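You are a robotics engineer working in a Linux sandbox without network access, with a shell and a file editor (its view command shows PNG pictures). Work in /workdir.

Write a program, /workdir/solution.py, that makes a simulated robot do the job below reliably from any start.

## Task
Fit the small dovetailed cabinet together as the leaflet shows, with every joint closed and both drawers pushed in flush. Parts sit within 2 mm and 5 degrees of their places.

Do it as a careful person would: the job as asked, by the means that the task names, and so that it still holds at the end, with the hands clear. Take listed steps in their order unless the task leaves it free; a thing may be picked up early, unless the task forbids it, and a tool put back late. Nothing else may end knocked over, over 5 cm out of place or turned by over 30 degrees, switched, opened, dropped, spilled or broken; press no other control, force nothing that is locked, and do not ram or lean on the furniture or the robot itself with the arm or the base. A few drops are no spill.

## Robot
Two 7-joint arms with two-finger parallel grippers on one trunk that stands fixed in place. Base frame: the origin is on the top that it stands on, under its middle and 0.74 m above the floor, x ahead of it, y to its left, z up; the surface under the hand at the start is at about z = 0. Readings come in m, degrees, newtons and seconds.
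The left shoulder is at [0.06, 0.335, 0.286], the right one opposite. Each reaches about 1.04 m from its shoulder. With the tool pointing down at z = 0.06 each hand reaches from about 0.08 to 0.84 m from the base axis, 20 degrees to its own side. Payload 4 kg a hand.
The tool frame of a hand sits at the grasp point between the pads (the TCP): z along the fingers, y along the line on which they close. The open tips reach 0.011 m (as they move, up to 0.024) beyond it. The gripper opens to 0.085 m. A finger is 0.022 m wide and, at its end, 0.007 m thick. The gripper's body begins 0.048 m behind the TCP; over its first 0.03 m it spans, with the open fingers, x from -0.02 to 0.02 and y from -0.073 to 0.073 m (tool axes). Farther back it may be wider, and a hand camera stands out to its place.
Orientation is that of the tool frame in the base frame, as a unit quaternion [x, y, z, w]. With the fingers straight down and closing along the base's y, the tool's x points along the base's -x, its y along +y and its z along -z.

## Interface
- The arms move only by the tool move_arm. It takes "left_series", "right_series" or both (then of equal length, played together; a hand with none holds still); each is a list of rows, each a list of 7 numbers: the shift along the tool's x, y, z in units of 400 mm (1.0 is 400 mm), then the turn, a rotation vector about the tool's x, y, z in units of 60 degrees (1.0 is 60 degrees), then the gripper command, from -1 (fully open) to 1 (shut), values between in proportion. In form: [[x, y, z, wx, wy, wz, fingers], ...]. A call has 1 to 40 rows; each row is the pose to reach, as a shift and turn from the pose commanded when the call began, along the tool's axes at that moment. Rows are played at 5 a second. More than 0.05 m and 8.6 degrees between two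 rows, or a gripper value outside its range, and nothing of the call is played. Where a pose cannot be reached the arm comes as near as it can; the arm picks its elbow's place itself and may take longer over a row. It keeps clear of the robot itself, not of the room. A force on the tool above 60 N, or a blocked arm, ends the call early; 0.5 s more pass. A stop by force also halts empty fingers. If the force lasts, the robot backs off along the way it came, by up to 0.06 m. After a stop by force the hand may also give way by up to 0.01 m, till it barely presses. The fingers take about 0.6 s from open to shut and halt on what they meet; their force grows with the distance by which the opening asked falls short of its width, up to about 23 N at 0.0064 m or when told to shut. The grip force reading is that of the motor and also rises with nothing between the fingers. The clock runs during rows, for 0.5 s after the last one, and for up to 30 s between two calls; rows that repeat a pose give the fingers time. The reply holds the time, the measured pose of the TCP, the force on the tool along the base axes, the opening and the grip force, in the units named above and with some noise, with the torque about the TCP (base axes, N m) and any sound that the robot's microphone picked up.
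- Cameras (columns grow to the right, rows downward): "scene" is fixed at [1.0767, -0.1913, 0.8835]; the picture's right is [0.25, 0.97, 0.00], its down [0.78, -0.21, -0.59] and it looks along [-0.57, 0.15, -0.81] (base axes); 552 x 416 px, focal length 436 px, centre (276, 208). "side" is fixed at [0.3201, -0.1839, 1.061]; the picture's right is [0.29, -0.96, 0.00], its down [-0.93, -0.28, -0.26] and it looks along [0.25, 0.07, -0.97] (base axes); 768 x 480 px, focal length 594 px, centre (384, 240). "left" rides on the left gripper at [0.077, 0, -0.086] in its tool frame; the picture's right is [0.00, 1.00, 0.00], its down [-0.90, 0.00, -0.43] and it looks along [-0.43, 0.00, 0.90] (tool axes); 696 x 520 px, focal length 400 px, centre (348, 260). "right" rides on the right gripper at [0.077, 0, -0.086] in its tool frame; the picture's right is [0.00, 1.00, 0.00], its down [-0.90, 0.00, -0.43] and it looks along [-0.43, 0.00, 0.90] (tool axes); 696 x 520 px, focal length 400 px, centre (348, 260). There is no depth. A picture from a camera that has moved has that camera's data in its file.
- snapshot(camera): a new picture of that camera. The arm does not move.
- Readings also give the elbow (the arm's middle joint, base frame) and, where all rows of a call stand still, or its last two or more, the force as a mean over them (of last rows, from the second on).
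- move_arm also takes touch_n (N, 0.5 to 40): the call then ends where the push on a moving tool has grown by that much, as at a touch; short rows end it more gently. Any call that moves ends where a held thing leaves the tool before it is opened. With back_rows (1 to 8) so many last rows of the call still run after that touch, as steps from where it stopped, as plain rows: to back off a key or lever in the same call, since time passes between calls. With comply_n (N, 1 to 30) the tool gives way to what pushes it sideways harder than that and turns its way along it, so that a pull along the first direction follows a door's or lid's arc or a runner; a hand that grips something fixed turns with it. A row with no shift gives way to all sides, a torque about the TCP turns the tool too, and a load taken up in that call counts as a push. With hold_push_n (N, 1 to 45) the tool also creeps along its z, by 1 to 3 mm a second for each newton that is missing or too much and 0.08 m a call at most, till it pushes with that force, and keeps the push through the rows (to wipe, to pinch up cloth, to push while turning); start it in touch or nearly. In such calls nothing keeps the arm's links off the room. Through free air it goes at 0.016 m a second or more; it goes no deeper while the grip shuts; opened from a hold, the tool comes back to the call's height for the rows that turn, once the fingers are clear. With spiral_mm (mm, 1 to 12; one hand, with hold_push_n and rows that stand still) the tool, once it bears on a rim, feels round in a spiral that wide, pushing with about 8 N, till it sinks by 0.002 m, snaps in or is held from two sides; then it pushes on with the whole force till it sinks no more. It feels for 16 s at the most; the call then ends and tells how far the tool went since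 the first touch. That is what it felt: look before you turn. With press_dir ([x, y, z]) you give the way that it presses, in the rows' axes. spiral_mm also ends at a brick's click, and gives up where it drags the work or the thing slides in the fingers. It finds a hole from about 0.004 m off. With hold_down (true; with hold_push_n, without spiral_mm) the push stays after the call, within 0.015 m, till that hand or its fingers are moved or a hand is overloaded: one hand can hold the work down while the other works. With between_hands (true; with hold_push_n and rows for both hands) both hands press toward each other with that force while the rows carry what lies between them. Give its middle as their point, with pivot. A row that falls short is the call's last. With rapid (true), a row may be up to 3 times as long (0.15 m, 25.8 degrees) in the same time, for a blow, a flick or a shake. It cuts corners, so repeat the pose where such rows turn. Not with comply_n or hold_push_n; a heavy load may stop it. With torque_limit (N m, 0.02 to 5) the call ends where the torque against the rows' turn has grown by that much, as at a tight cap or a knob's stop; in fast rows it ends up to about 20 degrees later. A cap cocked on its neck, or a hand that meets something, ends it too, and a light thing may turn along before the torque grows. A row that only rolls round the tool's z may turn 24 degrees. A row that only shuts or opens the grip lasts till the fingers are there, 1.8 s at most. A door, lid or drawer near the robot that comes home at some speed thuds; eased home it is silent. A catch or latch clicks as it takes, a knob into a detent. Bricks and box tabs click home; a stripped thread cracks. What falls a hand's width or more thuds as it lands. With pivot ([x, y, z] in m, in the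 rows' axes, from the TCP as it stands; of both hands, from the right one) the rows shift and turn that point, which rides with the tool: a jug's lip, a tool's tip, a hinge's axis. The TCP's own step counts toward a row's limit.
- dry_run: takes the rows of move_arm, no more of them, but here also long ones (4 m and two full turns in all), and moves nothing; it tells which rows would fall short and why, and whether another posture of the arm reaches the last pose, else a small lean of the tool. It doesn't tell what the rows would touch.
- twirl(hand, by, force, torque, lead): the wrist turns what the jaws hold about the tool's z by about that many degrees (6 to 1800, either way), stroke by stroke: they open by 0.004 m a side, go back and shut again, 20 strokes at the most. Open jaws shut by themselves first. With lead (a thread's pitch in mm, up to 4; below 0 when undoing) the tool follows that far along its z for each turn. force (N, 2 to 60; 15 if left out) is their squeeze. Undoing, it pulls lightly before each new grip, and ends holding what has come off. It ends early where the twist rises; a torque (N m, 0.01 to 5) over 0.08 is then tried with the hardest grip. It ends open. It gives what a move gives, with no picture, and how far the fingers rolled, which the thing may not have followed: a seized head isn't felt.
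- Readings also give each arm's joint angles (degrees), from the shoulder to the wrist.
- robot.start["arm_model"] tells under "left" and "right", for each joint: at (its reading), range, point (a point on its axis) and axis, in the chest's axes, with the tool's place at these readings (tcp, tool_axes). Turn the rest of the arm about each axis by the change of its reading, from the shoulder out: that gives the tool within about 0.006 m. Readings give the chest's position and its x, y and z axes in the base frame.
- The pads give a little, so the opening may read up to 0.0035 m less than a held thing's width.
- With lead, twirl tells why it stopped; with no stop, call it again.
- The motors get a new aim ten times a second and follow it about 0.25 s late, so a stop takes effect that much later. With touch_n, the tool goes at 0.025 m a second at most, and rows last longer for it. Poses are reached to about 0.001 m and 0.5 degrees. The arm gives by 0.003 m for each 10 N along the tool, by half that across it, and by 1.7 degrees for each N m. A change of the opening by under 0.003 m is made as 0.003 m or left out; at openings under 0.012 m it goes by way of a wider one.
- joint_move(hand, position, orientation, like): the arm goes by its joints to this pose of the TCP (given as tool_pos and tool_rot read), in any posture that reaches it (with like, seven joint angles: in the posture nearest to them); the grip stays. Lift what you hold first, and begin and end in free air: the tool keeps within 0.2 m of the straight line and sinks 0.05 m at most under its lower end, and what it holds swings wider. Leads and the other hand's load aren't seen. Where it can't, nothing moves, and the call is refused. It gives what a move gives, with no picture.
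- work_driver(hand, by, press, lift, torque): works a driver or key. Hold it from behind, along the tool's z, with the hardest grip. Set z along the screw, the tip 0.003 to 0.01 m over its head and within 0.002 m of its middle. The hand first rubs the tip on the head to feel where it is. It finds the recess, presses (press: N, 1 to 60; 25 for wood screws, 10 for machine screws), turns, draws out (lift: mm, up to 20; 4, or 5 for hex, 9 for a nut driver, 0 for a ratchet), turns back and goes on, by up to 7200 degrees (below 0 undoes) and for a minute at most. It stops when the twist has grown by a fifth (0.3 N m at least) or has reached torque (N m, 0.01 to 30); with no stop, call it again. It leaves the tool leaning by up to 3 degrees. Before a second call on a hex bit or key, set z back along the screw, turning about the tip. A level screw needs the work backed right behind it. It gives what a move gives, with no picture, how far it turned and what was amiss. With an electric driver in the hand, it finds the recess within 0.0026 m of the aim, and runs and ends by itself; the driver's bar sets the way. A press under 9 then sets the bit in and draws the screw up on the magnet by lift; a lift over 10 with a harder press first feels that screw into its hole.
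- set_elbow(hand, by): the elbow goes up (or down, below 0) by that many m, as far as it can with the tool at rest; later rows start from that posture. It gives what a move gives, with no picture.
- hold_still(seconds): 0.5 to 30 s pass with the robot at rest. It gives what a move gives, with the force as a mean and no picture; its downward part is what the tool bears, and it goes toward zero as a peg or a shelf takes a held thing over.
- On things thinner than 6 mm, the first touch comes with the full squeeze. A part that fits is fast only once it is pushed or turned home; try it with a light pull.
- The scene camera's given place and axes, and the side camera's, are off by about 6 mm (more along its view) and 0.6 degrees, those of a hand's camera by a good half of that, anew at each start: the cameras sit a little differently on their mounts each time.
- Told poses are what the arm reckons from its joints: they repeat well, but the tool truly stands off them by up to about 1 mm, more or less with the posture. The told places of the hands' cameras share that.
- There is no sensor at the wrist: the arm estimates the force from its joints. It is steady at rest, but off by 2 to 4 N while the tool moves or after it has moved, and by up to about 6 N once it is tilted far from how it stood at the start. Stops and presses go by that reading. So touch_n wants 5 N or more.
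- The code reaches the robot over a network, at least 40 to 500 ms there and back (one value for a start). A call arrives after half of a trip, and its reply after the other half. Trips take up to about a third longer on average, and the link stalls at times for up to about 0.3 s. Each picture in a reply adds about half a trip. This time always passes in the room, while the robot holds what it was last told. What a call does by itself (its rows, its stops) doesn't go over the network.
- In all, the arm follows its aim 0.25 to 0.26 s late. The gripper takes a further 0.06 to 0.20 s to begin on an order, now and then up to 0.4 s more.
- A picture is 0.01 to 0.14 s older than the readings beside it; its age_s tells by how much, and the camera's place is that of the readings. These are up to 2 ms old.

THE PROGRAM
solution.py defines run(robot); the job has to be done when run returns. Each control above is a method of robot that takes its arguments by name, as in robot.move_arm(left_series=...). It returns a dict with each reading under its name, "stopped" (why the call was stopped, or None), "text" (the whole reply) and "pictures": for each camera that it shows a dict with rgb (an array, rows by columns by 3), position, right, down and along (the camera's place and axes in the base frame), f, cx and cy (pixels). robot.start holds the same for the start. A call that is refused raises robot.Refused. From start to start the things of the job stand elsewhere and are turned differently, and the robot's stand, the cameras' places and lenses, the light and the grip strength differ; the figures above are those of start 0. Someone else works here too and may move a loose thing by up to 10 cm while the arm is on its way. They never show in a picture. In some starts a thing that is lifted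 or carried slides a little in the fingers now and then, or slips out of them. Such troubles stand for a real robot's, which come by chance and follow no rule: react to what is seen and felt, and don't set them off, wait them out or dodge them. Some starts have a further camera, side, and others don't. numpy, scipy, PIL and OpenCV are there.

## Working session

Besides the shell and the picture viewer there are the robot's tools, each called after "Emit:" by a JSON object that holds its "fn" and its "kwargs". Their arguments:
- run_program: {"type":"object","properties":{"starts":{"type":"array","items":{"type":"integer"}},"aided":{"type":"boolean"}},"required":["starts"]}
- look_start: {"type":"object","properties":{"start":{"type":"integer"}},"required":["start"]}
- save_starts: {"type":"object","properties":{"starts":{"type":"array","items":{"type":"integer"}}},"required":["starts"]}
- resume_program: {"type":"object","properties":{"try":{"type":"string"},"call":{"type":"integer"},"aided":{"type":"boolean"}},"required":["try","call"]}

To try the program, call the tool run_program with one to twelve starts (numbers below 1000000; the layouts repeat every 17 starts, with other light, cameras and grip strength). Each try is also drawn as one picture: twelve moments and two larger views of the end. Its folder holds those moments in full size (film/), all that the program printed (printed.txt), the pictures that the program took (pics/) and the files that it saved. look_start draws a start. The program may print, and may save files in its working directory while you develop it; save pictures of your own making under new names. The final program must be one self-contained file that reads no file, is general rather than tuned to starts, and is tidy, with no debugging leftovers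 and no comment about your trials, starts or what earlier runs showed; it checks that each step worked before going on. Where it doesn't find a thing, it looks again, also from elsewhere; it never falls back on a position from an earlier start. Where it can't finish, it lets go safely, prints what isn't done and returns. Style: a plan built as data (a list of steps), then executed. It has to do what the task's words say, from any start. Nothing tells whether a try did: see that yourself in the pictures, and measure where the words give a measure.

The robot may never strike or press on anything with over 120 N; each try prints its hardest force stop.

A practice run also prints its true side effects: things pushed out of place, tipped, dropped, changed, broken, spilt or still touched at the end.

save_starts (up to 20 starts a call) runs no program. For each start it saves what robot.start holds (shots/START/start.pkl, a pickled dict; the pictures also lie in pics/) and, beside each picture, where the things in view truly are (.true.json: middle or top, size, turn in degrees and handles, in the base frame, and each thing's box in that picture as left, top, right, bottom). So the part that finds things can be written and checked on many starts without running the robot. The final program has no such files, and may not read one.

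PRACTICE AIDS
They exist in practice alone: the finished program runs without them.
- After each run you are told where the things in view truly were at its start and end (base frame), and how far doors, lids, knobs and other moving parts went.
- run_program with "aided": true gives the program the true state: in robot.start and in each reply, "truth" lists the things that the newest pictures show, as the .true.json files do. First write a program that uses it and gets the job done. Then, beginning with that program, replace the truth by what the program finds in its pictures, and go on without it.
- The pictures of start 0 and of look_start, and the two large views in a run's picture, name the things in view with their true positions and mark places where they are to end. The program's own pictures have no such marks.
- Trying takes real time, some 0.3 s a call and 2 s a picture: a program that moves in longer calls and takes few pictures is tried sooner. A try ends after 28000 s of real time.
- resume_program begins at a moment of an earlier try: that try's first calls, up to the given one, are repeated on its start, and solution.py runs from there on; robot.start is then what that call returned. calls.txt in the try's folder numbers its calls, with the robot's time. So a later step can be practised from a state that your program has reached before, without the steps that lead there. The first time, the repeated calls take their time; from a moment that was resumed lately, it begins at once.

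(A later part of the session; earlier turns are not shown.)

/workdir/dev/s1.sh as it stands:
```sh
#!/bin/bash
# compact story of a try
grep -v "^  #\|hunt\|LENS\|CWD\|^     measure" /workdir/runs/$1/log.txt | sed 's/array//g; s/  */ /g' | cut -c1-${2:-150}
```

```bash
cd /workdir; dev/s1.sh 023_start134 | sed -n '60,131p' | cut -c1-140; cat src/d_cell.py
```

```text
===== fit ('top',)
ORIENT top {0: np.float32(2.981186), 3: np.float32(0.2823031)}
PICK top right cost 48 w 60 open 80 lean 10 grip [ 1. 0. 17.] at [ 340. -293. 6.] 
 observe rel [-2.16 0.93 78.3 -0.08 -0.04 -0.12] grip [ 3.71 -0.06 17.45] jig [243.9 -32.11 0.17 0.09 -0.1 -90.06] grade 0.87 0.87 
 observe rel [ 2.2 -1.1 62.67 0.19 -0.04 -0.05] grip [ 3.71 -0.06 17.44] jig [243.32 -31.77 0.6 -0.07 0. -90.44] grade 0.87 0.85 
 observe rel [ 1.44 -0.84 58.94 0.03 -0.41 -0.31] grip [ 3.71 -0.07 17.43] jig [243.8 -31.75 0.72 0.02 -0.25 -90.09] grade 0.88 0.83 
 lag 3.7
 observe rel [ 2.12 -1.42 63.52 0.19 -0.17 -0.29] grip [ 3.71 -0.06 17.43] jig [243.27 -31.46 0.29 0.05 0.06 -90.43] grade 0.88 0.86 
 observe rel [ 1.05 -0.6 58.78 0.07 -0.95 -0.27] grip [ 3.71 -0.05 17.42] jig [243.73 -31.41 0.28 0.15 -0.05 -90.02] grade 0.87 0.86 
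 lag 4.2
WITNESS True
 observe rel [ 1.05 -0.68 63.09 0.31 -0.77 -0.13] grip [ 3.78 -0.07 17.22] jig [243.75 -31.93 0.5 0.02 0.01 -90.08] grade 0.86 0.80 W
 observe rel [ 1.17 -0.63 58.29 -0.06 -2.37 -0.16] grip [ 3.77 -0.03 17.3 ] jig [243.87 -31.54 0.32 0.64 0.35 -90.04] grade 0.80 0.78 W
 lag 5.4
 observe rel [ 1.75 -0.91 63.1 0.21 -1.26 -0.23] grip [ 3.76 -0.06 17.24] jig [243.95 -31.83 0.36 -0.08 0.01 -90.11] grade 0.89 0.81 W
 observe rel [ 0.65 -0.47 58.53 0.1 -1.09 -0.26] grip [ 3.77 -0.07 17.19] jig [243.59 -31.7 0.52 0.01 -0.03 -90.07] grade 0.83 0.80 W
 lag 4.1
 observe rel [ 0.86 -0.77 62.79 0.09 -0.55 -0.25] grip [ 3.74 -0.07 17.28] jig [243.67 -31.9 0.6 -0.09 -0.02 -90.05] grade 0.85 0.80 W
 observe rel [ 0.77 -0.15 58.23 0.11 -1.16 -0.04] grip [ 3.77 -0.07 17.21] jig [243.63 -31.61 0.33 0.14 0.02 -90.16] grade 0.81 0.81 W
 lag 3.9
 observe rel [ 0.92 -0.11 63.83 0.23 -1.03 -0.04] grip [ 3.75 -0.08 17.23] jig [243.61 -31.88 0.67 -0.06 -0.04 -90.09] grade 0.85 0.81 W
 observe rel [ 0.33 -0.68 57.61 -0.03 -1.5 -0.13] grip [ 3.77 -0.07 17.23] jig [243.7 -31.42 0.53 0.23 -0.1 -90.17] grade 0.80 0.80 W
 lag 3.7
 observe rel [ 0.81 -1.31 63.02 0.23 -1.04 -0.2 ] grip [ 3.75 -0.06 17.27] jig [243.58 -31.7 0.32 -0.13 0.03 -90.12] grade 0.87 0.81 W
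 observe rel [ 1.13 -0.18 57.99 0.16 -1.53 0.03] grip [ 3.77 -0.07 17.24] jig [243.61 -31.57 0.4 -0.02 -0.03 -90.12] grade 0.84 0.82 W
 lag 4.1
 observe rel [ 1.43 -0.13 63.69 0.16 -1.16 0.01] grip [ 3.74 -0.08 17.31] jig [243.7 -31.59 0.51 -0. -0. -90.2 ] grade 0.85 0.81 W
 observe rel [-0.11 -1.04 57.66 0.16 -1.21 -0.5 ] grip [ 3.77 -0.08 17.21] jig [243.64 -31.81 0.73 -0.32 -0.34 -90.17] grade 0.77 0.80 W
 lag 3.4
 observe rel [-0.42 -1.04 63.76 0.21 -1.06 -0.53] grip [ 3.77 -0.07 17.21] jig [243.54 -31.59 0.67 -0.08 -0.02 -90.08] grade 0.83 0.79 W
 observe rel [ 1.2 -0.78 58.22 0.19 -1.41 -0.47] grip [ 3.77 -0.08 17.2 ] jig [243.74 -31.68 0.4 0. -0.07 -90.18] grade 0.82 0.82 W
 lag 4.2
 observe rel [ 1.61 -0.89 63.66 0.17 -1.09 -0.51] grip [ 3.76 -0.07 17.23] jig [243.73 -31.74 0.28 -0.07 -0.07 -90.11] grade 0.84 0.81 W
 observe rel [-0.24 -0.14 56.43 0.1 -1.51 -0.17] grip [ 3.74 -0.05 17.31] jig [243.73 -31.74 0.18 0.2 0.37 -89.95] grade 0.83 0.77 W
 lag 2.5
 observe rel [-0.28 -0.07 63.75 0.05 -1.41 -0.28] grip [ 3.73 -0.05 17.4 ] jig [243.62 -31.73 0.16 0.1 0.31 -90.05] grade 0.80 0.78 W
 observe rel [ 2.31 -0.55 59.04 0.31 -0.5 -0.43] grip [ 3.73 -0.07 17.23] jig [243.8 -31.67 0.44 -0.17 -0.19 -90.03] grade 0.87 0.82 W
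 lag 4.0
 observe rel [ 2.94 -0.89 63.16 0.54 -0.64 -0.43] grip [ 3.75 -0.08 17.22] jig [243.87 -31.63 0.74 -0.16 -0.03 -90. ] grade 0.85 0.80 W
 observe rel [-1.17 0.19 58.77 0.33 0.83 -0.38] grip [ 3.75 -0.08 17.08] jig [243.71 -31.83 1.13 -0.58 -0.52 -90.08] grade 0.75 0.80 W
 lag 4.2
 observe rel [-1.11 0.03 63.52 0.32 -0.37 -0.34] grip [ 3.76 -0.07 17.06] jig [243.74 -31.63 0.58 -0.08 -0.01 -90.14] grade 0.86 0.80 W
 observe rel [-0.2 -0.09 56.36 0.56 -1.41 -0.34] grip [ 3.76 -0.05 17.06] jig [243.56 -31.63 0.61 -0.1 0.62 -89.96] grade 0.81 0.77 W
 lag 2.6
 observe rel [ 0.33 0.68 63.6 0.34 -1.05 -0.37] grip [ 3.75 -0.07 17.12] jig [243.74 -31.9 0.4 -0.04 -0.06 -90.01] grade 0.85 0.79 W
 observe rel [ 0.66 -0.63 58.03 0.29 -1.56 -0.42] grip [ 3.78 -0.07 17.03] jig [243.57 -31.88 0.53 0. -0.08 -90.11] grade 0.81 0.81 W
 lag 4.3
 observe rel [ 0.82 -0.96 63.67 0.33 -1.08 -0.44] grip [ 3.74 -0.06 17.17] jig [243.63 -31.77 0.52 -0.09 -0.02 -90.15] grade 0.86 0.81 W
 observe rel [ 2.79 -0.5 58.39 0.27 -0. -0.38] grip [ 3.75 -0.06 17.06] jig [243.63 -31.82 1.03 -0.53 -0.55 -90.15] grade 0.73 0.80 W
 lag 2.7
 observe rel [ 2.52 -0.57 63.65 0.38 -1.05 -0.38] grip [ 3.75 -0.08 17.12] jig [243.74 -31.78 0.54 -0.09 0.01 -90.17] grade 0.85 0.80 W
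 observe rel [-1.71 -0.07 58.93 0.25 0.65 -0.41] grip [ 3.75 -0.07 16.96] jig [243.7 -31.89 1.03 -0.5 -0.5 -90.08] grade 0.72 0.79 W
 lag 4.1
Trouble: the top does not go in.
===== recover 
PUTDOWN right [ 480. -360. 5. -0. -0. -150.]
INSPECT [('jig', ([12.1, 14.5])), ('bottom', ([12.2, 14.4])), ('side', ([19.9, 21.8])), ('side', ([28. , 30.7])), ('divider', ([5.8, 7. ])),
SEATED side [-0.2 -0.14 0.4 -0.08 -0.22 -0.26] [19.9 21.8]
SEATED side [-0.09 -0.26 0.23 -0.02 -0.05 -0.34] [27.8 30.4]
SEATED divider [-0.66 0.01 0.68 0.05 -0.31 -0.16] [5.9 7. ]
SEATED back panel [-0.3 -0.83 0.88 0.69 0.04 0.05] [3. 4.2]
===== fit ('top',)
ORIENT top {0: np.float32(1.3698876), 3: np.float32(0.1429677)}
PICK top right cost 49 w 60 open 80 lean 0 grip [22. 0. 15.] at [ 480. -362. 6.] 
 observe rel [ 1.74 -0.15 78.91 0.08 0.25 -0.43] grip [23.68 -0.01 15.71] jig [243.67 -29.4 -0.45 -0.02 -0.03 -90.15] grade 0.84 0.73 
 observe rel [ 0.64 -2.25 63.14 -0. 0.4 -0.35] grip [23.69 -0.01 15.7 ] jig [243.67 -31.78 -0.74 -0.12 -0.22 -90.11] grade 0.84 0.82 
 observe rel [-0.03 -0.29 54.32 -0.29 -0.27 0.1 ] grip [23.68 -0.01 15.7 ] jig [243.78 -31.57 0.7 0.07 -0.05 -89.87] grade 0.83 0.82 
 lag -1.0
 observe rel [ 0.44 -0.39 50.53 0.05 0.08 -0. ] grip [23.67 -0.06 15.79] jig [243.78 -31.64 0.6 0.16 0.01 -89.9 ] grade 0.78 0.85 
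 lag 0.9
SEATED top [ 0.44 -0. -0.03 0.09 0.18 -0.1 ] [22.5 26.7]
===== fit ('handle',)
# ------------------------------------------------------------------------------ the table

FIXTURES = {
    'jig': Pattern(Thing('jig', pose()), Thing('bottom', pose(z=14))),
    'wide rack': Pattern(Thing('wide rack', pose()), Thing('side', pose(55, 0, 35.8)),
                         Thing('side', pose(-55, 0, 35.8, ry=180)), Thing('divider', pose(z=28.7))),
    'long rack': Pattern(Thing('long rack', pose()), Thing('back panel', pose(z=27.7))),
}
LEAFLET = Pattern(Thing('leaflet', pose()))
WANTED = ['wide rack', 'long rack', 'top', 'drawer', 'drawer', 'handle']
ON_EACH_FACE = [pose(), pose(rx=90), pose(rx=-90), pose(ry=90), pose(ry=-90), pose(ry=180)]
RESTS = {
    'side': ON_EACH_FACE,
    'back panel': ON_EACH_FACE[:2],
    'divider': [pose(), pose(rx=90), pose(ry=90)],
    'top': ON_EACH_FACE,
    'drawer': [pose(), *ON_EACH_FACE[2:]],
    'handle': [pose(), pose(rx=90)],
}
BACK_STOP = np.array([(x, 38, 15) for x in range(-36, 37, 4)])
CLOSE, STEEP = (240, 300, 380), (68, 56, 78, 44)
LOOKOUTS = [np.array((x, y, 0.)) for x in (280, 560, 60, 820) for y in (0, -280, 280)]


def resting(kind):
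    """The poses in which a part can rest on the table, one for each way up."""
    return [pose(z=-carry(rest, SHAPES[kind].corners)[:, 2].min()) @ rest for rest in RESTS[kind]]


@functools.cache
def lying(kind):
    return [Pattern(Thing(kind, rest)) for rest in resting(kind)]


class Cell:
    """The robot and what it knows of the table."""

    def __init__(self, robot):
        self.robot, self.reading = robot, robot.start
        self.arms = [Arm(self, 'right'), Arm(self, 'left')]
        self.stand = np.vstack([MAST] + [arm.linkage.column for arm in self.arms])
        self.things, self.jig, self.bottom, self.overviews = [], None, None, []
        self.walls = [Thing('wall', pose(y=420)), Thing('wall', pose(y=-420, rz=180)), Thing('wall', pose(x=620, rz=-90))]
        self.floor = 280.

    @property
    def creep(self):
        """How far the worse end of the bottom has moved to the front or the back of the jig."""
        return abs(carry(inv(self.jig.pose) @ self.bottom.pose, np.outer(both(70), X))[:, 1]).max()

    def obstacles(self, without=None):
        return [thing for thing in self.things + self.walls if thing is not without]

    def rest_of_robot(self, arm):
        return np.vstack([self.stand, arm.other.spheres])

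    def of_kind(self, *kinds):
        return [thing for thing in self.things if thing.kind in kinds]

    def cluster(self, thing):
        """The thing's fixture with all that stands in it, or a loose thing alone."""
        root = thing.fixture or thing
        return [root] + [other for other in self.things if other.fixture is root]

    def in_sight(self, target, tool):
        """Whether the camera of a hand at this pose sees a point past other things and the robot's stand."""
        eye = (tool @ CAMERA)[:3, 3]
        return (clearance(as_spheres(np.linspace(target, eye, 20)[1:]), [], self.stand) > 8
                and not any(thing.hides(target[None], eye)[0] for thing in self.things if not thing.surrounds(target)))

    def groups(self, thing, play=0.5):
        """Level a thing's cluster. Returns its freedom as a whole and that of all its parts together, then that of each part."""
        root, *parts = members = self.cluster(thing)
        motion = root.levelled() @ inv(root.pose)
        for member in members:
            member.pose = motion @ member.pose
        spread = (2, 2, 2, 2, 2, 2) if root.rest is None else (4, 4, .5, .12, .12, 1.5 if parts else 5)
        wholes = [Group(members, frame(root.centre), spread)]
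        if root is self.jig:
            wholes.append(Group(parts, self.bottom.pose, (0.5, 1, .01, .01, .01, 0.5)))
            parts = parts[1:]
            for part in parts:
                home, limits = self.bottom.pose @ part.home, np.array([1, 40 if part.kind == 'drawer' else 1.5, .3, .3, .3, 1.5])
                part.pose = home @ pose(*twist(inv(home) @ part.pose).clip(-limits, limits))
        return wholes, [Group([part], frame(part.centre), (play, play, .01, .01, .01, play)) for part in parts]

    def adjust(self, views, thing, play=0.5):
        """Fit a thing's cluster to the views, first roughly as a whole."""
        wholes, parts = self.groups(thing, play)
        fit(views, wholes, self.things, (9, 6, 4))
        fit(views, wholes + parts, self.things, (3, 2, 2, 2))

    def align(self, view):
        """Correct the place of a view so that it has the cabinet where another camera has just seen it."""
        members = self.cluster(self.jig)
        seen, others = [copy.copy(thing) for thing in members], [thing for thing in self.things if thing not in members]
        fit([view], [Group(seen, self.bottom.pose, (2, 2, 2, .2, .2, .3))], others, (7, 5, 3, 2, 2))
        view.told = self.jig.pose @ inv(seen[0].pose) @ view.told
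        return view

    def measure(self, views, thing, least=0.5):
        """Fit a thing's cluster to the views if they confirm the thing; returns whether they do."""
        before = {member: member.pose for member in self.cluster(thing)}
        self.adjust(views, thing)
        grade = edge_grade(views, [thing], self.things)
        if grade < 0.75 and not thing.fixture:
            grade = tilt_to_fit(views, thing, grade, self.things)
        print('     measure', thing.kind, twist(thing.pose), 'grade %.2f' % grade)
        if grade < least:
            for member in before:
                member.pose = before[member]
        thing.doubtful = grade < least
        return not thing.doubtful

    def engage(self, arm):
        """Make this the working arm: the other one is parked."""
        if not arm.other.held:
            arm.other.park()

    def glance(self, *choices):
        """A picture of a point by the empty hand that can best take it, or None."""
        costs = {arm: arm.viewpoint(*choices)[1] + 50 * arm.parked for arm in self.arms if not arm.held}
        for arm in sorted((arm for arm in costs if costs[arm] < np.inf), key=costs.get):
            with contextlib.suppress(Trouble):
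                self.engage(arm)
                arm.fingers(FULL_OPENING)
                return arm.look_at(*choices)

    def close_looks(self, target):
        """Up to two close pictures of a point, from sides as far apart as can be managed."""
        if view := self.glance(target, CLOSE, STEEP):
            yield view
            if view := first(self.glance(target, CLOSE, STEEP, heading_of(view.pose[:3, 2]) + np.arange(apart, 361 - apart, 15))
                             for apart in (100, 70, 40)):
                yield view

    def lookouts(self, near=None):
        """Pictures from high up of one place after the other, each by an arm that can get there."""
        for target in LOOKOUTS if near is None else [near, *sorted(LOOKOUTS, key=lambda place: norm(place - near))]:
            if clearance(as_spheres([target + 100 * Z]), self.walls) > 0:
                for arm in sorted(self.arms, key=lambda arm: arm.parked):
                    with contextlib.suppress(Trouble):
                        self.engage(arm)
                        yield arm.look_at(target, (560, 660, 460), (78, 62, 46))
                        break

    def add(self, things):
        for part in things[1:]:
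            part.fixture = things[0]
        self.things += things

    def find_jig(self):
        """Find the jig, and tell its back from its front by the pale stop there."""
        for view in self.lookouts():
            self.overviews.append(view)
            if found := best_of(finds([FIXTURES['jig']], [view], [])):
                paleness = [view.share_of(MAPLE, carry(found[0].pose @ turn, BACK_STOP), found[1:]) for turn in HALF_TURNS[:2]]
                if 0 < 1.25 * min(paleness) < max(paleness):
                    for thing in found:
                        thing.pose = thing.pose @ HALF_TURNS[np.argmax(paleness)]
                    self.add(found)
                    self.jig, self.bottom = found
                    self.bottom.home, self.walls = pose(), [Thing('wall', self.jig.pose @ pose(y=420))]
                    return
        raise Trouble('the jig with the bottom is not to be seen')

    def find_leaflet(self):
        """Find the leaflet behind the jig; it stands against whatever ends the table there."""
        views, found = self.overviews, None
        for view in self.lookouts((self.jig.pose @ pose(0, 290, 130))[:3, 3]):
            views.append(view)
            if found := best_of(finds([LEAFLET], views[-4:], [], spread=(20, 20, 4, .5, .5, 8)), least=0.35) or found:
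                edge = found[0].shape.edge
                if all(sum(view.sees(carry(found[0].pose, edge[end * edge[:, 0] > 209]), []).sum() for view in views) > 5
                       for end in both(1)):
                    break
        if not found:
            raise Trouble('the leaflet is not to be seen')
        self.add(found)
        rear = carry(inv(self.jig.pose) @ found[0].pose, found[0].shape.corners)[:, 1].max()
        self.walls, self.floor = [Thing('wall', self.jig.pose @ pose(y=max(rear + 40, 420)))], 35.

    def find_parts(self):
        """Find the racks and the loose parts. Once several pictures have failed, try other ways up and follow faint leads."""
        for count, view in enumerate(itertools.chain(self.overviews, self.lookouts())):
            for kind in (Counter(WANTED) - Counter(thing.kind for thing in self.things)).elements():
                patterns = [FIXTURES[kind]] if kind in FIXTURES else lying(kind)[:None if count > 4 or kind == 'handle' else 1]
                candidates = list(finds(patterns, [view], self.things))
                if count > 4 and not best_of(candidates) and (lead := best_of(candidates, least=0.35)):
                    views = list(self.close_looks(lead[0].centre))
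                    candidates = views and finds(patterns, views, self.things)
                if found := best_of(candidates):
                    self.add(found)
            if not (missing := Counter(WANTED) - Counter(thing.kind for thing in self.things)):
                return
        raise Trouble(f'not to be seen: {", ".join(missing)}')

    def locate(self, part):
        """Make sure where a part is: where it was last seen, near there, or anywhere on the table."""
        def leads():
            yield part.centre
            for view in self.lookouts(part.centre * (1, 1, 0)):
                if found := best_of(finds(lying(part.kind), [view], self.obstacles(part)), least=0.4):
                    yield found[0].centre

        for lead in leads():
            views = []
            for view in self.close_looks(lead):
                views.append(view)
                if not part.lost and self.measure(views, part, least=0.6):
                    return
            if views and self.retrieve(part, views):
                return
        raise Trouble(f'the {part.kind} is not to be seen')

    def retrieve(self, part, views):
        """Look for a lost part where it was taken from, flat on the table and askew; returns whether it is in the views."""
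        guess, others, patterns = part.pose, self.obstacles(part), lying(part.kind)
        if part.lost and part.origin:
            part.pose, part.rest, part.fixture = part.origin
            part.oriented = self.measure(views, part, least=0.72)
        if part.doubtful:
            part.lose()
            part.pose = guess
            candidates = list(finds(patterns, views, others))
            if not best_of(candidates, least=0.8):
                candidates += [find._replace(support=0.9 * find.support) for find in finds(patterns, views, others, askew=True)]
            if not (found := best_of(candidates, least=0.5)):
                return False
            part.pose, part.rest = found[0].pose, found[0].rest
            print('REFOUND', part.kind, twist(part.pose), part.rest is None)
        part.doubtful = part.lost = False
        self.check_neighbours(views)
        return True

    def check_neighbours(self, views):
        """Give up the places of the loose parts that should show in the views and do not."""
        for part in self.of_kind(*RESTS):
            confirmed, shown = edge_evidence(views, [part], self.things)
            if part.home is None and shown > 8 and confirmed < 0.4 * shown and not self.measure(views, part, least=0.4):
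                part.lose()
                part.origin = None

    def orient(self, part):
        """Of the half turns in which a grooved part looks alike, take the one whose groove comes out where it should."""
        contrasts, mouths = {}, list(itertools.product(enumerate(HALF_TURNS), MOUTHS[part.kind]))
        for (index, turn), mouth in mouths:
            at = part.pose @ turn @ mouth.frame
            if index in contrasts or at[2, 2] < -0.35 or max(contrasts.values(), default=0) > 1:
                continue
            rise = np.degrees(np.arcsin(at[2, 2].clip(-1, 1)))
            headings = range(0, 360, 30) if rise > 70 else heading_of(-at[:3, 2]) + np.array([0, 20, -20])
            if view := self.glance(at[:3, 3], (190, 240, 300), np.minimum(rise + np.array([38, 48, 28]), (80, 70, 60)), headings):
                if not self.measure([view], part):
                    raise Trouble(f'the {part.kind} is not where it was seen')
                for (other, turn), mouth in mouths:
                    if (contrast := mouth_contrast(view, part.pose @ turn @ mouth.frame, mouth, self.things)) is not None:
                        contrasts[other] = contrast
        print('ORIENT', part.kind, contrasts)
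        if contrasts:
            turn = HALF_TURNS[max(range(len(HALF_TURNS)), key=lambda index: contrasts.get(index, 0.5))]
            part.pose, part.rest, part.oriented = part.pose @ turn, None if part.rest is None else part.rest @ turn, True

    def take_stock(self, *kinds):
        """Settle all doubts about where parts are, and about the way round of the loose ones of these kinds."""
        while part := first(part for part in sorted(self.of_kind(*RESTS), key=lambda part: not part.lost) if part.doubtful):
            self.locate(part)
        for part in self.of_kind(*kinds):
            if not part.oriented:
                self.orient(part)
```

```bash
cd /workdir; cat dev/hook.py; cat dev/off.py; cat dev/v1.py
```

```text
# ======================= development hooks (not part of the final program)
import os, time, pickle, sys, traceback, builtins
np.set_printoptions(suppress=True, precision=2, linewidth=250)
DEV = dict(n=0, cell=None, views=[], log=open('log.txt', 'w'), said=[], truth=None, cpu=time.process_time())
def print(*a):
    builtins.print(*a, file=DEV['log'], flush=True)
    if a and isinstance(a[0], str) and a[0][:1].isalpha() and not a[0][:3].isupper():
        DEV['said'].append(' '.join(map(str, a))[:110])
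        if sys.exc_info()[0] and not isinstance(sys.exc_info()[1], Trouble): builtins.print(traceback.format_exc(), file=DEV['log'], flush=True)
def _wrap(owner, name, after=None, before=None):
    f = getattr(owner, name)
    def g(*a, **k):
        if before: before(*a, **k)
        r = f(*a, **k)
        if after: after(r, *a, **k)
        return r
    g.__name__ = name
    setattr(owner, name, g)
    for i, step in enumerate(PLAN):
        if step.action is f: PLAN[i] = step._replace(action=g)
def _cpu():
    d = time.process_time() - DEV['cpu']; DEV['cpu'] += d
    return 'CPU %.0f' % d if d > 4 else ''
_armcall = Arm.call
def _call(s, control, **a):
    _flush(s.cell); cpu = _cpu(); rd0 = s.cell.reading
    if DEV['n'] > 620: raise RuntimeError('too many calls')
    try: return _armcall(s, control, **a)
    finally:
        rd = s.cell.reading; r = rd['stopped'] if rd is not rd0 else 'REFUSED'; DEV['n'] += rd is not rd0
        opts = {k: v for k, v in a.items() if k not in ('left_series', 'right_series', 'hand', 'position', 'orientation', 'like')}
        extra = [l for l in rd['text'].split('\n') if not l.startswith(('left', 'right', 'chest', 'clock', 'stopped', 'truth'))]
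        print('  #%d' % DEV['n'], s.name[0], control[:5], opts or '', s.pose[:3, 3].round(1), ('q %s dq %.0f' % (s.posture.round(), abs(s.posture - a['like']).max())) if 'like' in a else 'F %s' % s.read('force'), 'w %.1f' % s.width, 't %.0f' % rd['clock'], ('STOP ' + r[:110]) if r else '', ('EXTRA ' + str(extra)[:200]) if extra and rd is not rd0 else '', cpu)
Arm.call = _call
def _look(v, s):
    DEV['n'] += 1; DEV['cell'] = s.cell; v.n = DEV['n']; DEV['last'] = v; v.arm = s.name
    v.before = [(t.kind, t.pose.copy(), t is s.held) for t in s.cell.things]
    print('  #%d' % DEV['n'], s.name[0], 'look', len(DEV['views']), _cpu())
def _flush(cell):
    if (v := DEV.get('last')) is not None:
        DEV['last'] = None
        DEV['views'].append(dict(n=v.n, arm=v.arm, told=v.told, focal=v.focal, middle=v.middle, free=np.packbits(v.free), range=__import__('zlib').compress((v.range / 4).clip(0, 255).astype(np.uint8).tobytes(), 1), mount=v.lens.mount, table=v.lens.table_colour, before=v.before, after=[(t.kind, t.pose.copy(), t.home) for t in cell.things], truth=DEV['truth']))
        if len(DEV['views']) % 10 == 0: pickle.dump(DEV['views'], open('views.pkl', 'wb'))
_wrap(Arm, 'look', _look, lambda s: _flush(s.cell))
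_wrap(Lens, 'learn', lambda r, l, v: len(l.sightings) < 5 and print('LENS', len(l.sightings), twist(l.mount)))
_wrap(Cell, 'find_parts', lambda r, c: print('FOUND', [(t.kind, t.centre.round().tolist(), round(twist(t.pose)[5])) for t in c.things if not t.fixture]))
def _pk(j, p, *a):
    T = p.part.pose @ inv(p.grasp.grip)
    print('PICK', p.part.kind, p.arm.name, 'cost %.0f w %.0f open %.0f lean %.0f' % (p.cost, p.grasp.width, p.opening, np.degrees(np.arccos(min(1, -T[2, 2])))), 'grip', p.grasp.grip[:3, 3].round(), 'at', p.part.centre.round(), '' if a else 'DETOUR')
_wrap(Job, 'pick', None, _pk)
_wrap(Job, 'hand_over', None, lambda *a: print('HANDOVER'))
_wrap(Job, 'draw', None, lambda j, s: print('RAKE', s.arm.name, s.way[1][:3, 3], s.way[-1][:3, 3]))
_wrap(Job, 'put_down', None, lambda j, a, s: print('PUTDOWN', a.name, twist(s)))
_wrap(Job, 'attempt', None, lambda j, a, *g: print('=====', a.__name__, g[:1] if g and isinstance(g[0], str) else ''))
_wrap(Place, 'lag', lambda r, *a: print('     lag %.1f' % r))
_hunt = hunt
def hunt(views, thing, *a, **k):
    was = thing.pose; g = _hunt(views, thing, *a, **k); h = views[0].hand
    if k.get('count') not in (2, 3): print('     hunt %.2f' % g, twist(inv(h) @ thing.pose @ inv(was) @ h)[[0, 2, 4]])
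    return g
def _obs(v, j, arm, watched):
    b = j.cell.of_kind('bottom')[0].pose; p = arm.held; v = DEV['last']
    rel = inv(b) @ p.pose
    if rel[2, 2] < 0: rel = rel @ pose(ry=180)
    if DEV['truth']:
        tr = DEV['truth']; tr = tr['things'] if isinstance(tr, dict) else tr
        bs = [t for t in tr if t['name'] == 'cabinet bottom']; ps = sorted((t for t in tr if p.kind in t['name']), key=lambda t: norm(1000 * np.array(t['centre']) - p.centre))
        if bs and ps: print('     TRUE    rel', carry(inv(pose(*1000 * np.array(bs[0]['centre']), rz=bs[0]['yaw'])), 1000 * np.array([ps[0]['centre']]))[0], 'tilt', ps[0].get('tilt'), 'yaw %.1f' % ((ps[0]['yaw'] - bs[0]['yaw'] + 90) % 180 - 90))
    print('     observe rel', twist(rel), 'grip', twist(arm.grip)[:3], 'jig', twist(j.cell.jig.pose), 'grade %.2f %.2f' % (edge_grade([v], [p], j.cell.things), edge_grade([v], j.cell.cluster(j.cell.jig), j.cell.things)), 'W' if watched else '')
_wrap(Job, 'observe', _obs)
_wrap(Job, 'witness', lambda r, *a: print('WITNESS', r))
_run = run
def run(robot):
    t0 = time.time(); snap = robot.snapshot; print('CWD', os.getcwd())
    def snapshot(**k):
        r = snap(**k); DEV['truth'] = r.get('truth')
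        return r
    try: robot.snapshot = snapshot
    except Exception: pass
    try: _run(robot)
    except Exception: print(traceback.format_exc()); DEV['said'][-1] = 'CRASH ' + traceback.format_exc()[-200:]
    _flush(DEV['cell'])
    pickle.dump(DEV['views'], open('views.pkl', 'wb'))
    builtins.print('real %.0f cpu %.0f' % (time.time() - t0, time.process_time()), DEV['said'][-6:])
import sys,glob,pickle,time,os
for f in sorted(glob.glob('/workdir/src/[a-z]_*.py')): exec(compile(open(f).read(),f,'exec'))
np.set_printoptions(suppress=True,precision=2,linewidth=220)
def mkview(d,rgb,lens):
    T=d['told']; v=View(dict(right=T[:3,0],down=T[:3,1],along=T[:3,2],position=T[:3,3]/1000,f=d['focal'],cx=d['middle'][0]+.5,cy=d['middle'][1]+.5,rgb=rgb),lens); v.range=np.where(d['free'],np.inf,0).astype(np.float32)
    if 'range' in d: v.range=np.where(d['free'],np.inf,4.*np.frombuffer(__import__('zlib').decompress(d['range']),np.uint8).reshape(v.range.shape))
    return v
def survey(path):
    out,th=pickle.load(open(path,'rb')); L={'left':Lens(),'right':Lens()}
    return [mkview(d,rgb,L[n]) for n,d,rgb in out],[Thing(k,p) for k,p in th],L
def draw(v,things,scale=1,allthings=None):
    im=cv2.resize((v.rgb[:,:,::-1]*255*np.where(v.free,1,.6)[...,None]).astype(np.uint8),None,fx=scale,fy=scale,interpolation=cv2.INTER_CUBIC)
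    for t in things:
        if t.pose is None: continue
        i=v.edges_in_sight(t,allthings or [x for x in things if x.pose is not None])
        for u in v.outline(t,i)[1][::(2 if scale<2 else 1)]: cv2.circle(im,tuple(np.round(((u+.5)*scale-.5)*16).astype(int).tolist()),8,(0,255,0),-1,cv2.LINE_8,4)
    return im
def grid(ims,cols):
    h=max(i.shape[0] for i in ims); w=max(i.shape[1] for i in ims); ims=[cv2.copyMakeBorder(i,0,h-i.shape[0],0,w-i.shape[1],0) for i in ims]
    ims+=[ims[0]*0]*(-len(ims)%cols); return np.vstack([np.hstack(ims[i:i+cols]) for i in range(0,len(ims),cols)])
class Run:
        s.path=path if path.startswith('/') else glob.glob('/workdir/runs/'+path)[0]; s.d=pickle.load(open(s.path+'/views.pkl','rb'))
        s.files=[f for f in sorted(glob.glob(s.path+'/pics/*.png'),key=lambda f:int(os.path.basename(f).split('_')[0])) if not os.path.basename(f).startswith('000_')]
        import json
        s.pos=[1000*np.array(json.load(open(f[:-3]+'json'))['position']) for f in s.files]
    def mount(s,arm):
        f=s.path+'/mount_'+arm+'.npy'
        if not os.path.exists(f):
            L=Lens(); import json
            j=json.load(open(s.path+'/pics/000_%s.json'%arm)); j['rgb']=cv2.imread(s.path+'/pics/000_%s.png'%arm)[:,:,::-1]; L.learn(View(j,L))
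            for i in [i for i,d in enumerate(s.d) if d['arm']==arm][:3]:
                d=dict(s.d[i],free=np.ones((520,696),bool)); d.pop('range',0); L.learn(mkview(d,cv2.imread(s.file(i))[:,:,::-1],L))
            np.save(f,L.mount)
        return np.load(f)
    def file(s,i):
        d=s.d[i]; c=[k for k,f in enumerate(s.files) if f.endswith(d['arm']+'.png')]
        own=[k for k in range(len(s.d)) if s.d[k]['arm']==d['arm']]
        if len(c)==len(own): return s.files[c[own.index(i)]]
        return s.files[min(c,key=lambda k:norm(s.pos[k]-d['told'][:3,3]))]
    def view(s,i,when='after'):
        i%=len(s.d)
        d=dict(s.d[i]); rgb=cv2.imread(s.file(i))[:,:,::-1]; L=Lens(); L.mount,L.table_colour=s.mount(d['arm']) if 'bleed' in d else d['mount'],d['table']
        d['free']=np.unpackbits(d['free'])[:rgb.shape[0]*rgb.shape[1]].reshape(rgb.shape[:2])
        return mkview(d,rgb,L),[Thing(t[0],t[1].copy()) for t in d[when]]
def crop(v,im,point,size,scale):
    u=(v.project(np.array([point],float))[0][0]*scale).astype(int); w,h=size
    x=int(np.clip(u[0]-w//2,0,im.shape[1]-w)); y=int(np.clip(u[1]-h//2,0,im.shape[0]-h)); return im[y:y+h,x:x+w]
exec(open('/workdir/dev/off.py').read())
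R=Run(sys.argv[1]); idx=[int(a) for a in sys.argv[2].split(',')]; sc=float(sys.argv[3]) if len(sys.argv)>3 else 1; cols=int(sys.argv[4]) if len(sys.argv)>4 else 2
box=[int(a) for a in sys.argv[5].split(',')] if len(sys.argv)>5 else (0,0,696,520)
ims=[]
for i in idx:
    v,th=R.view(i); im=draw(v,th,sc); im=im[int(box[1]*sc):int(box[3]*sc),int(box[0]*sc):int(box[2]*sc)].copy(); cv2.putText(im,str(i),(5,20),0,.7,(0,255,255),2); ims.append(im)
cv2.imwrite('/workdir/pics/v.png',grid(ims,cols))
```

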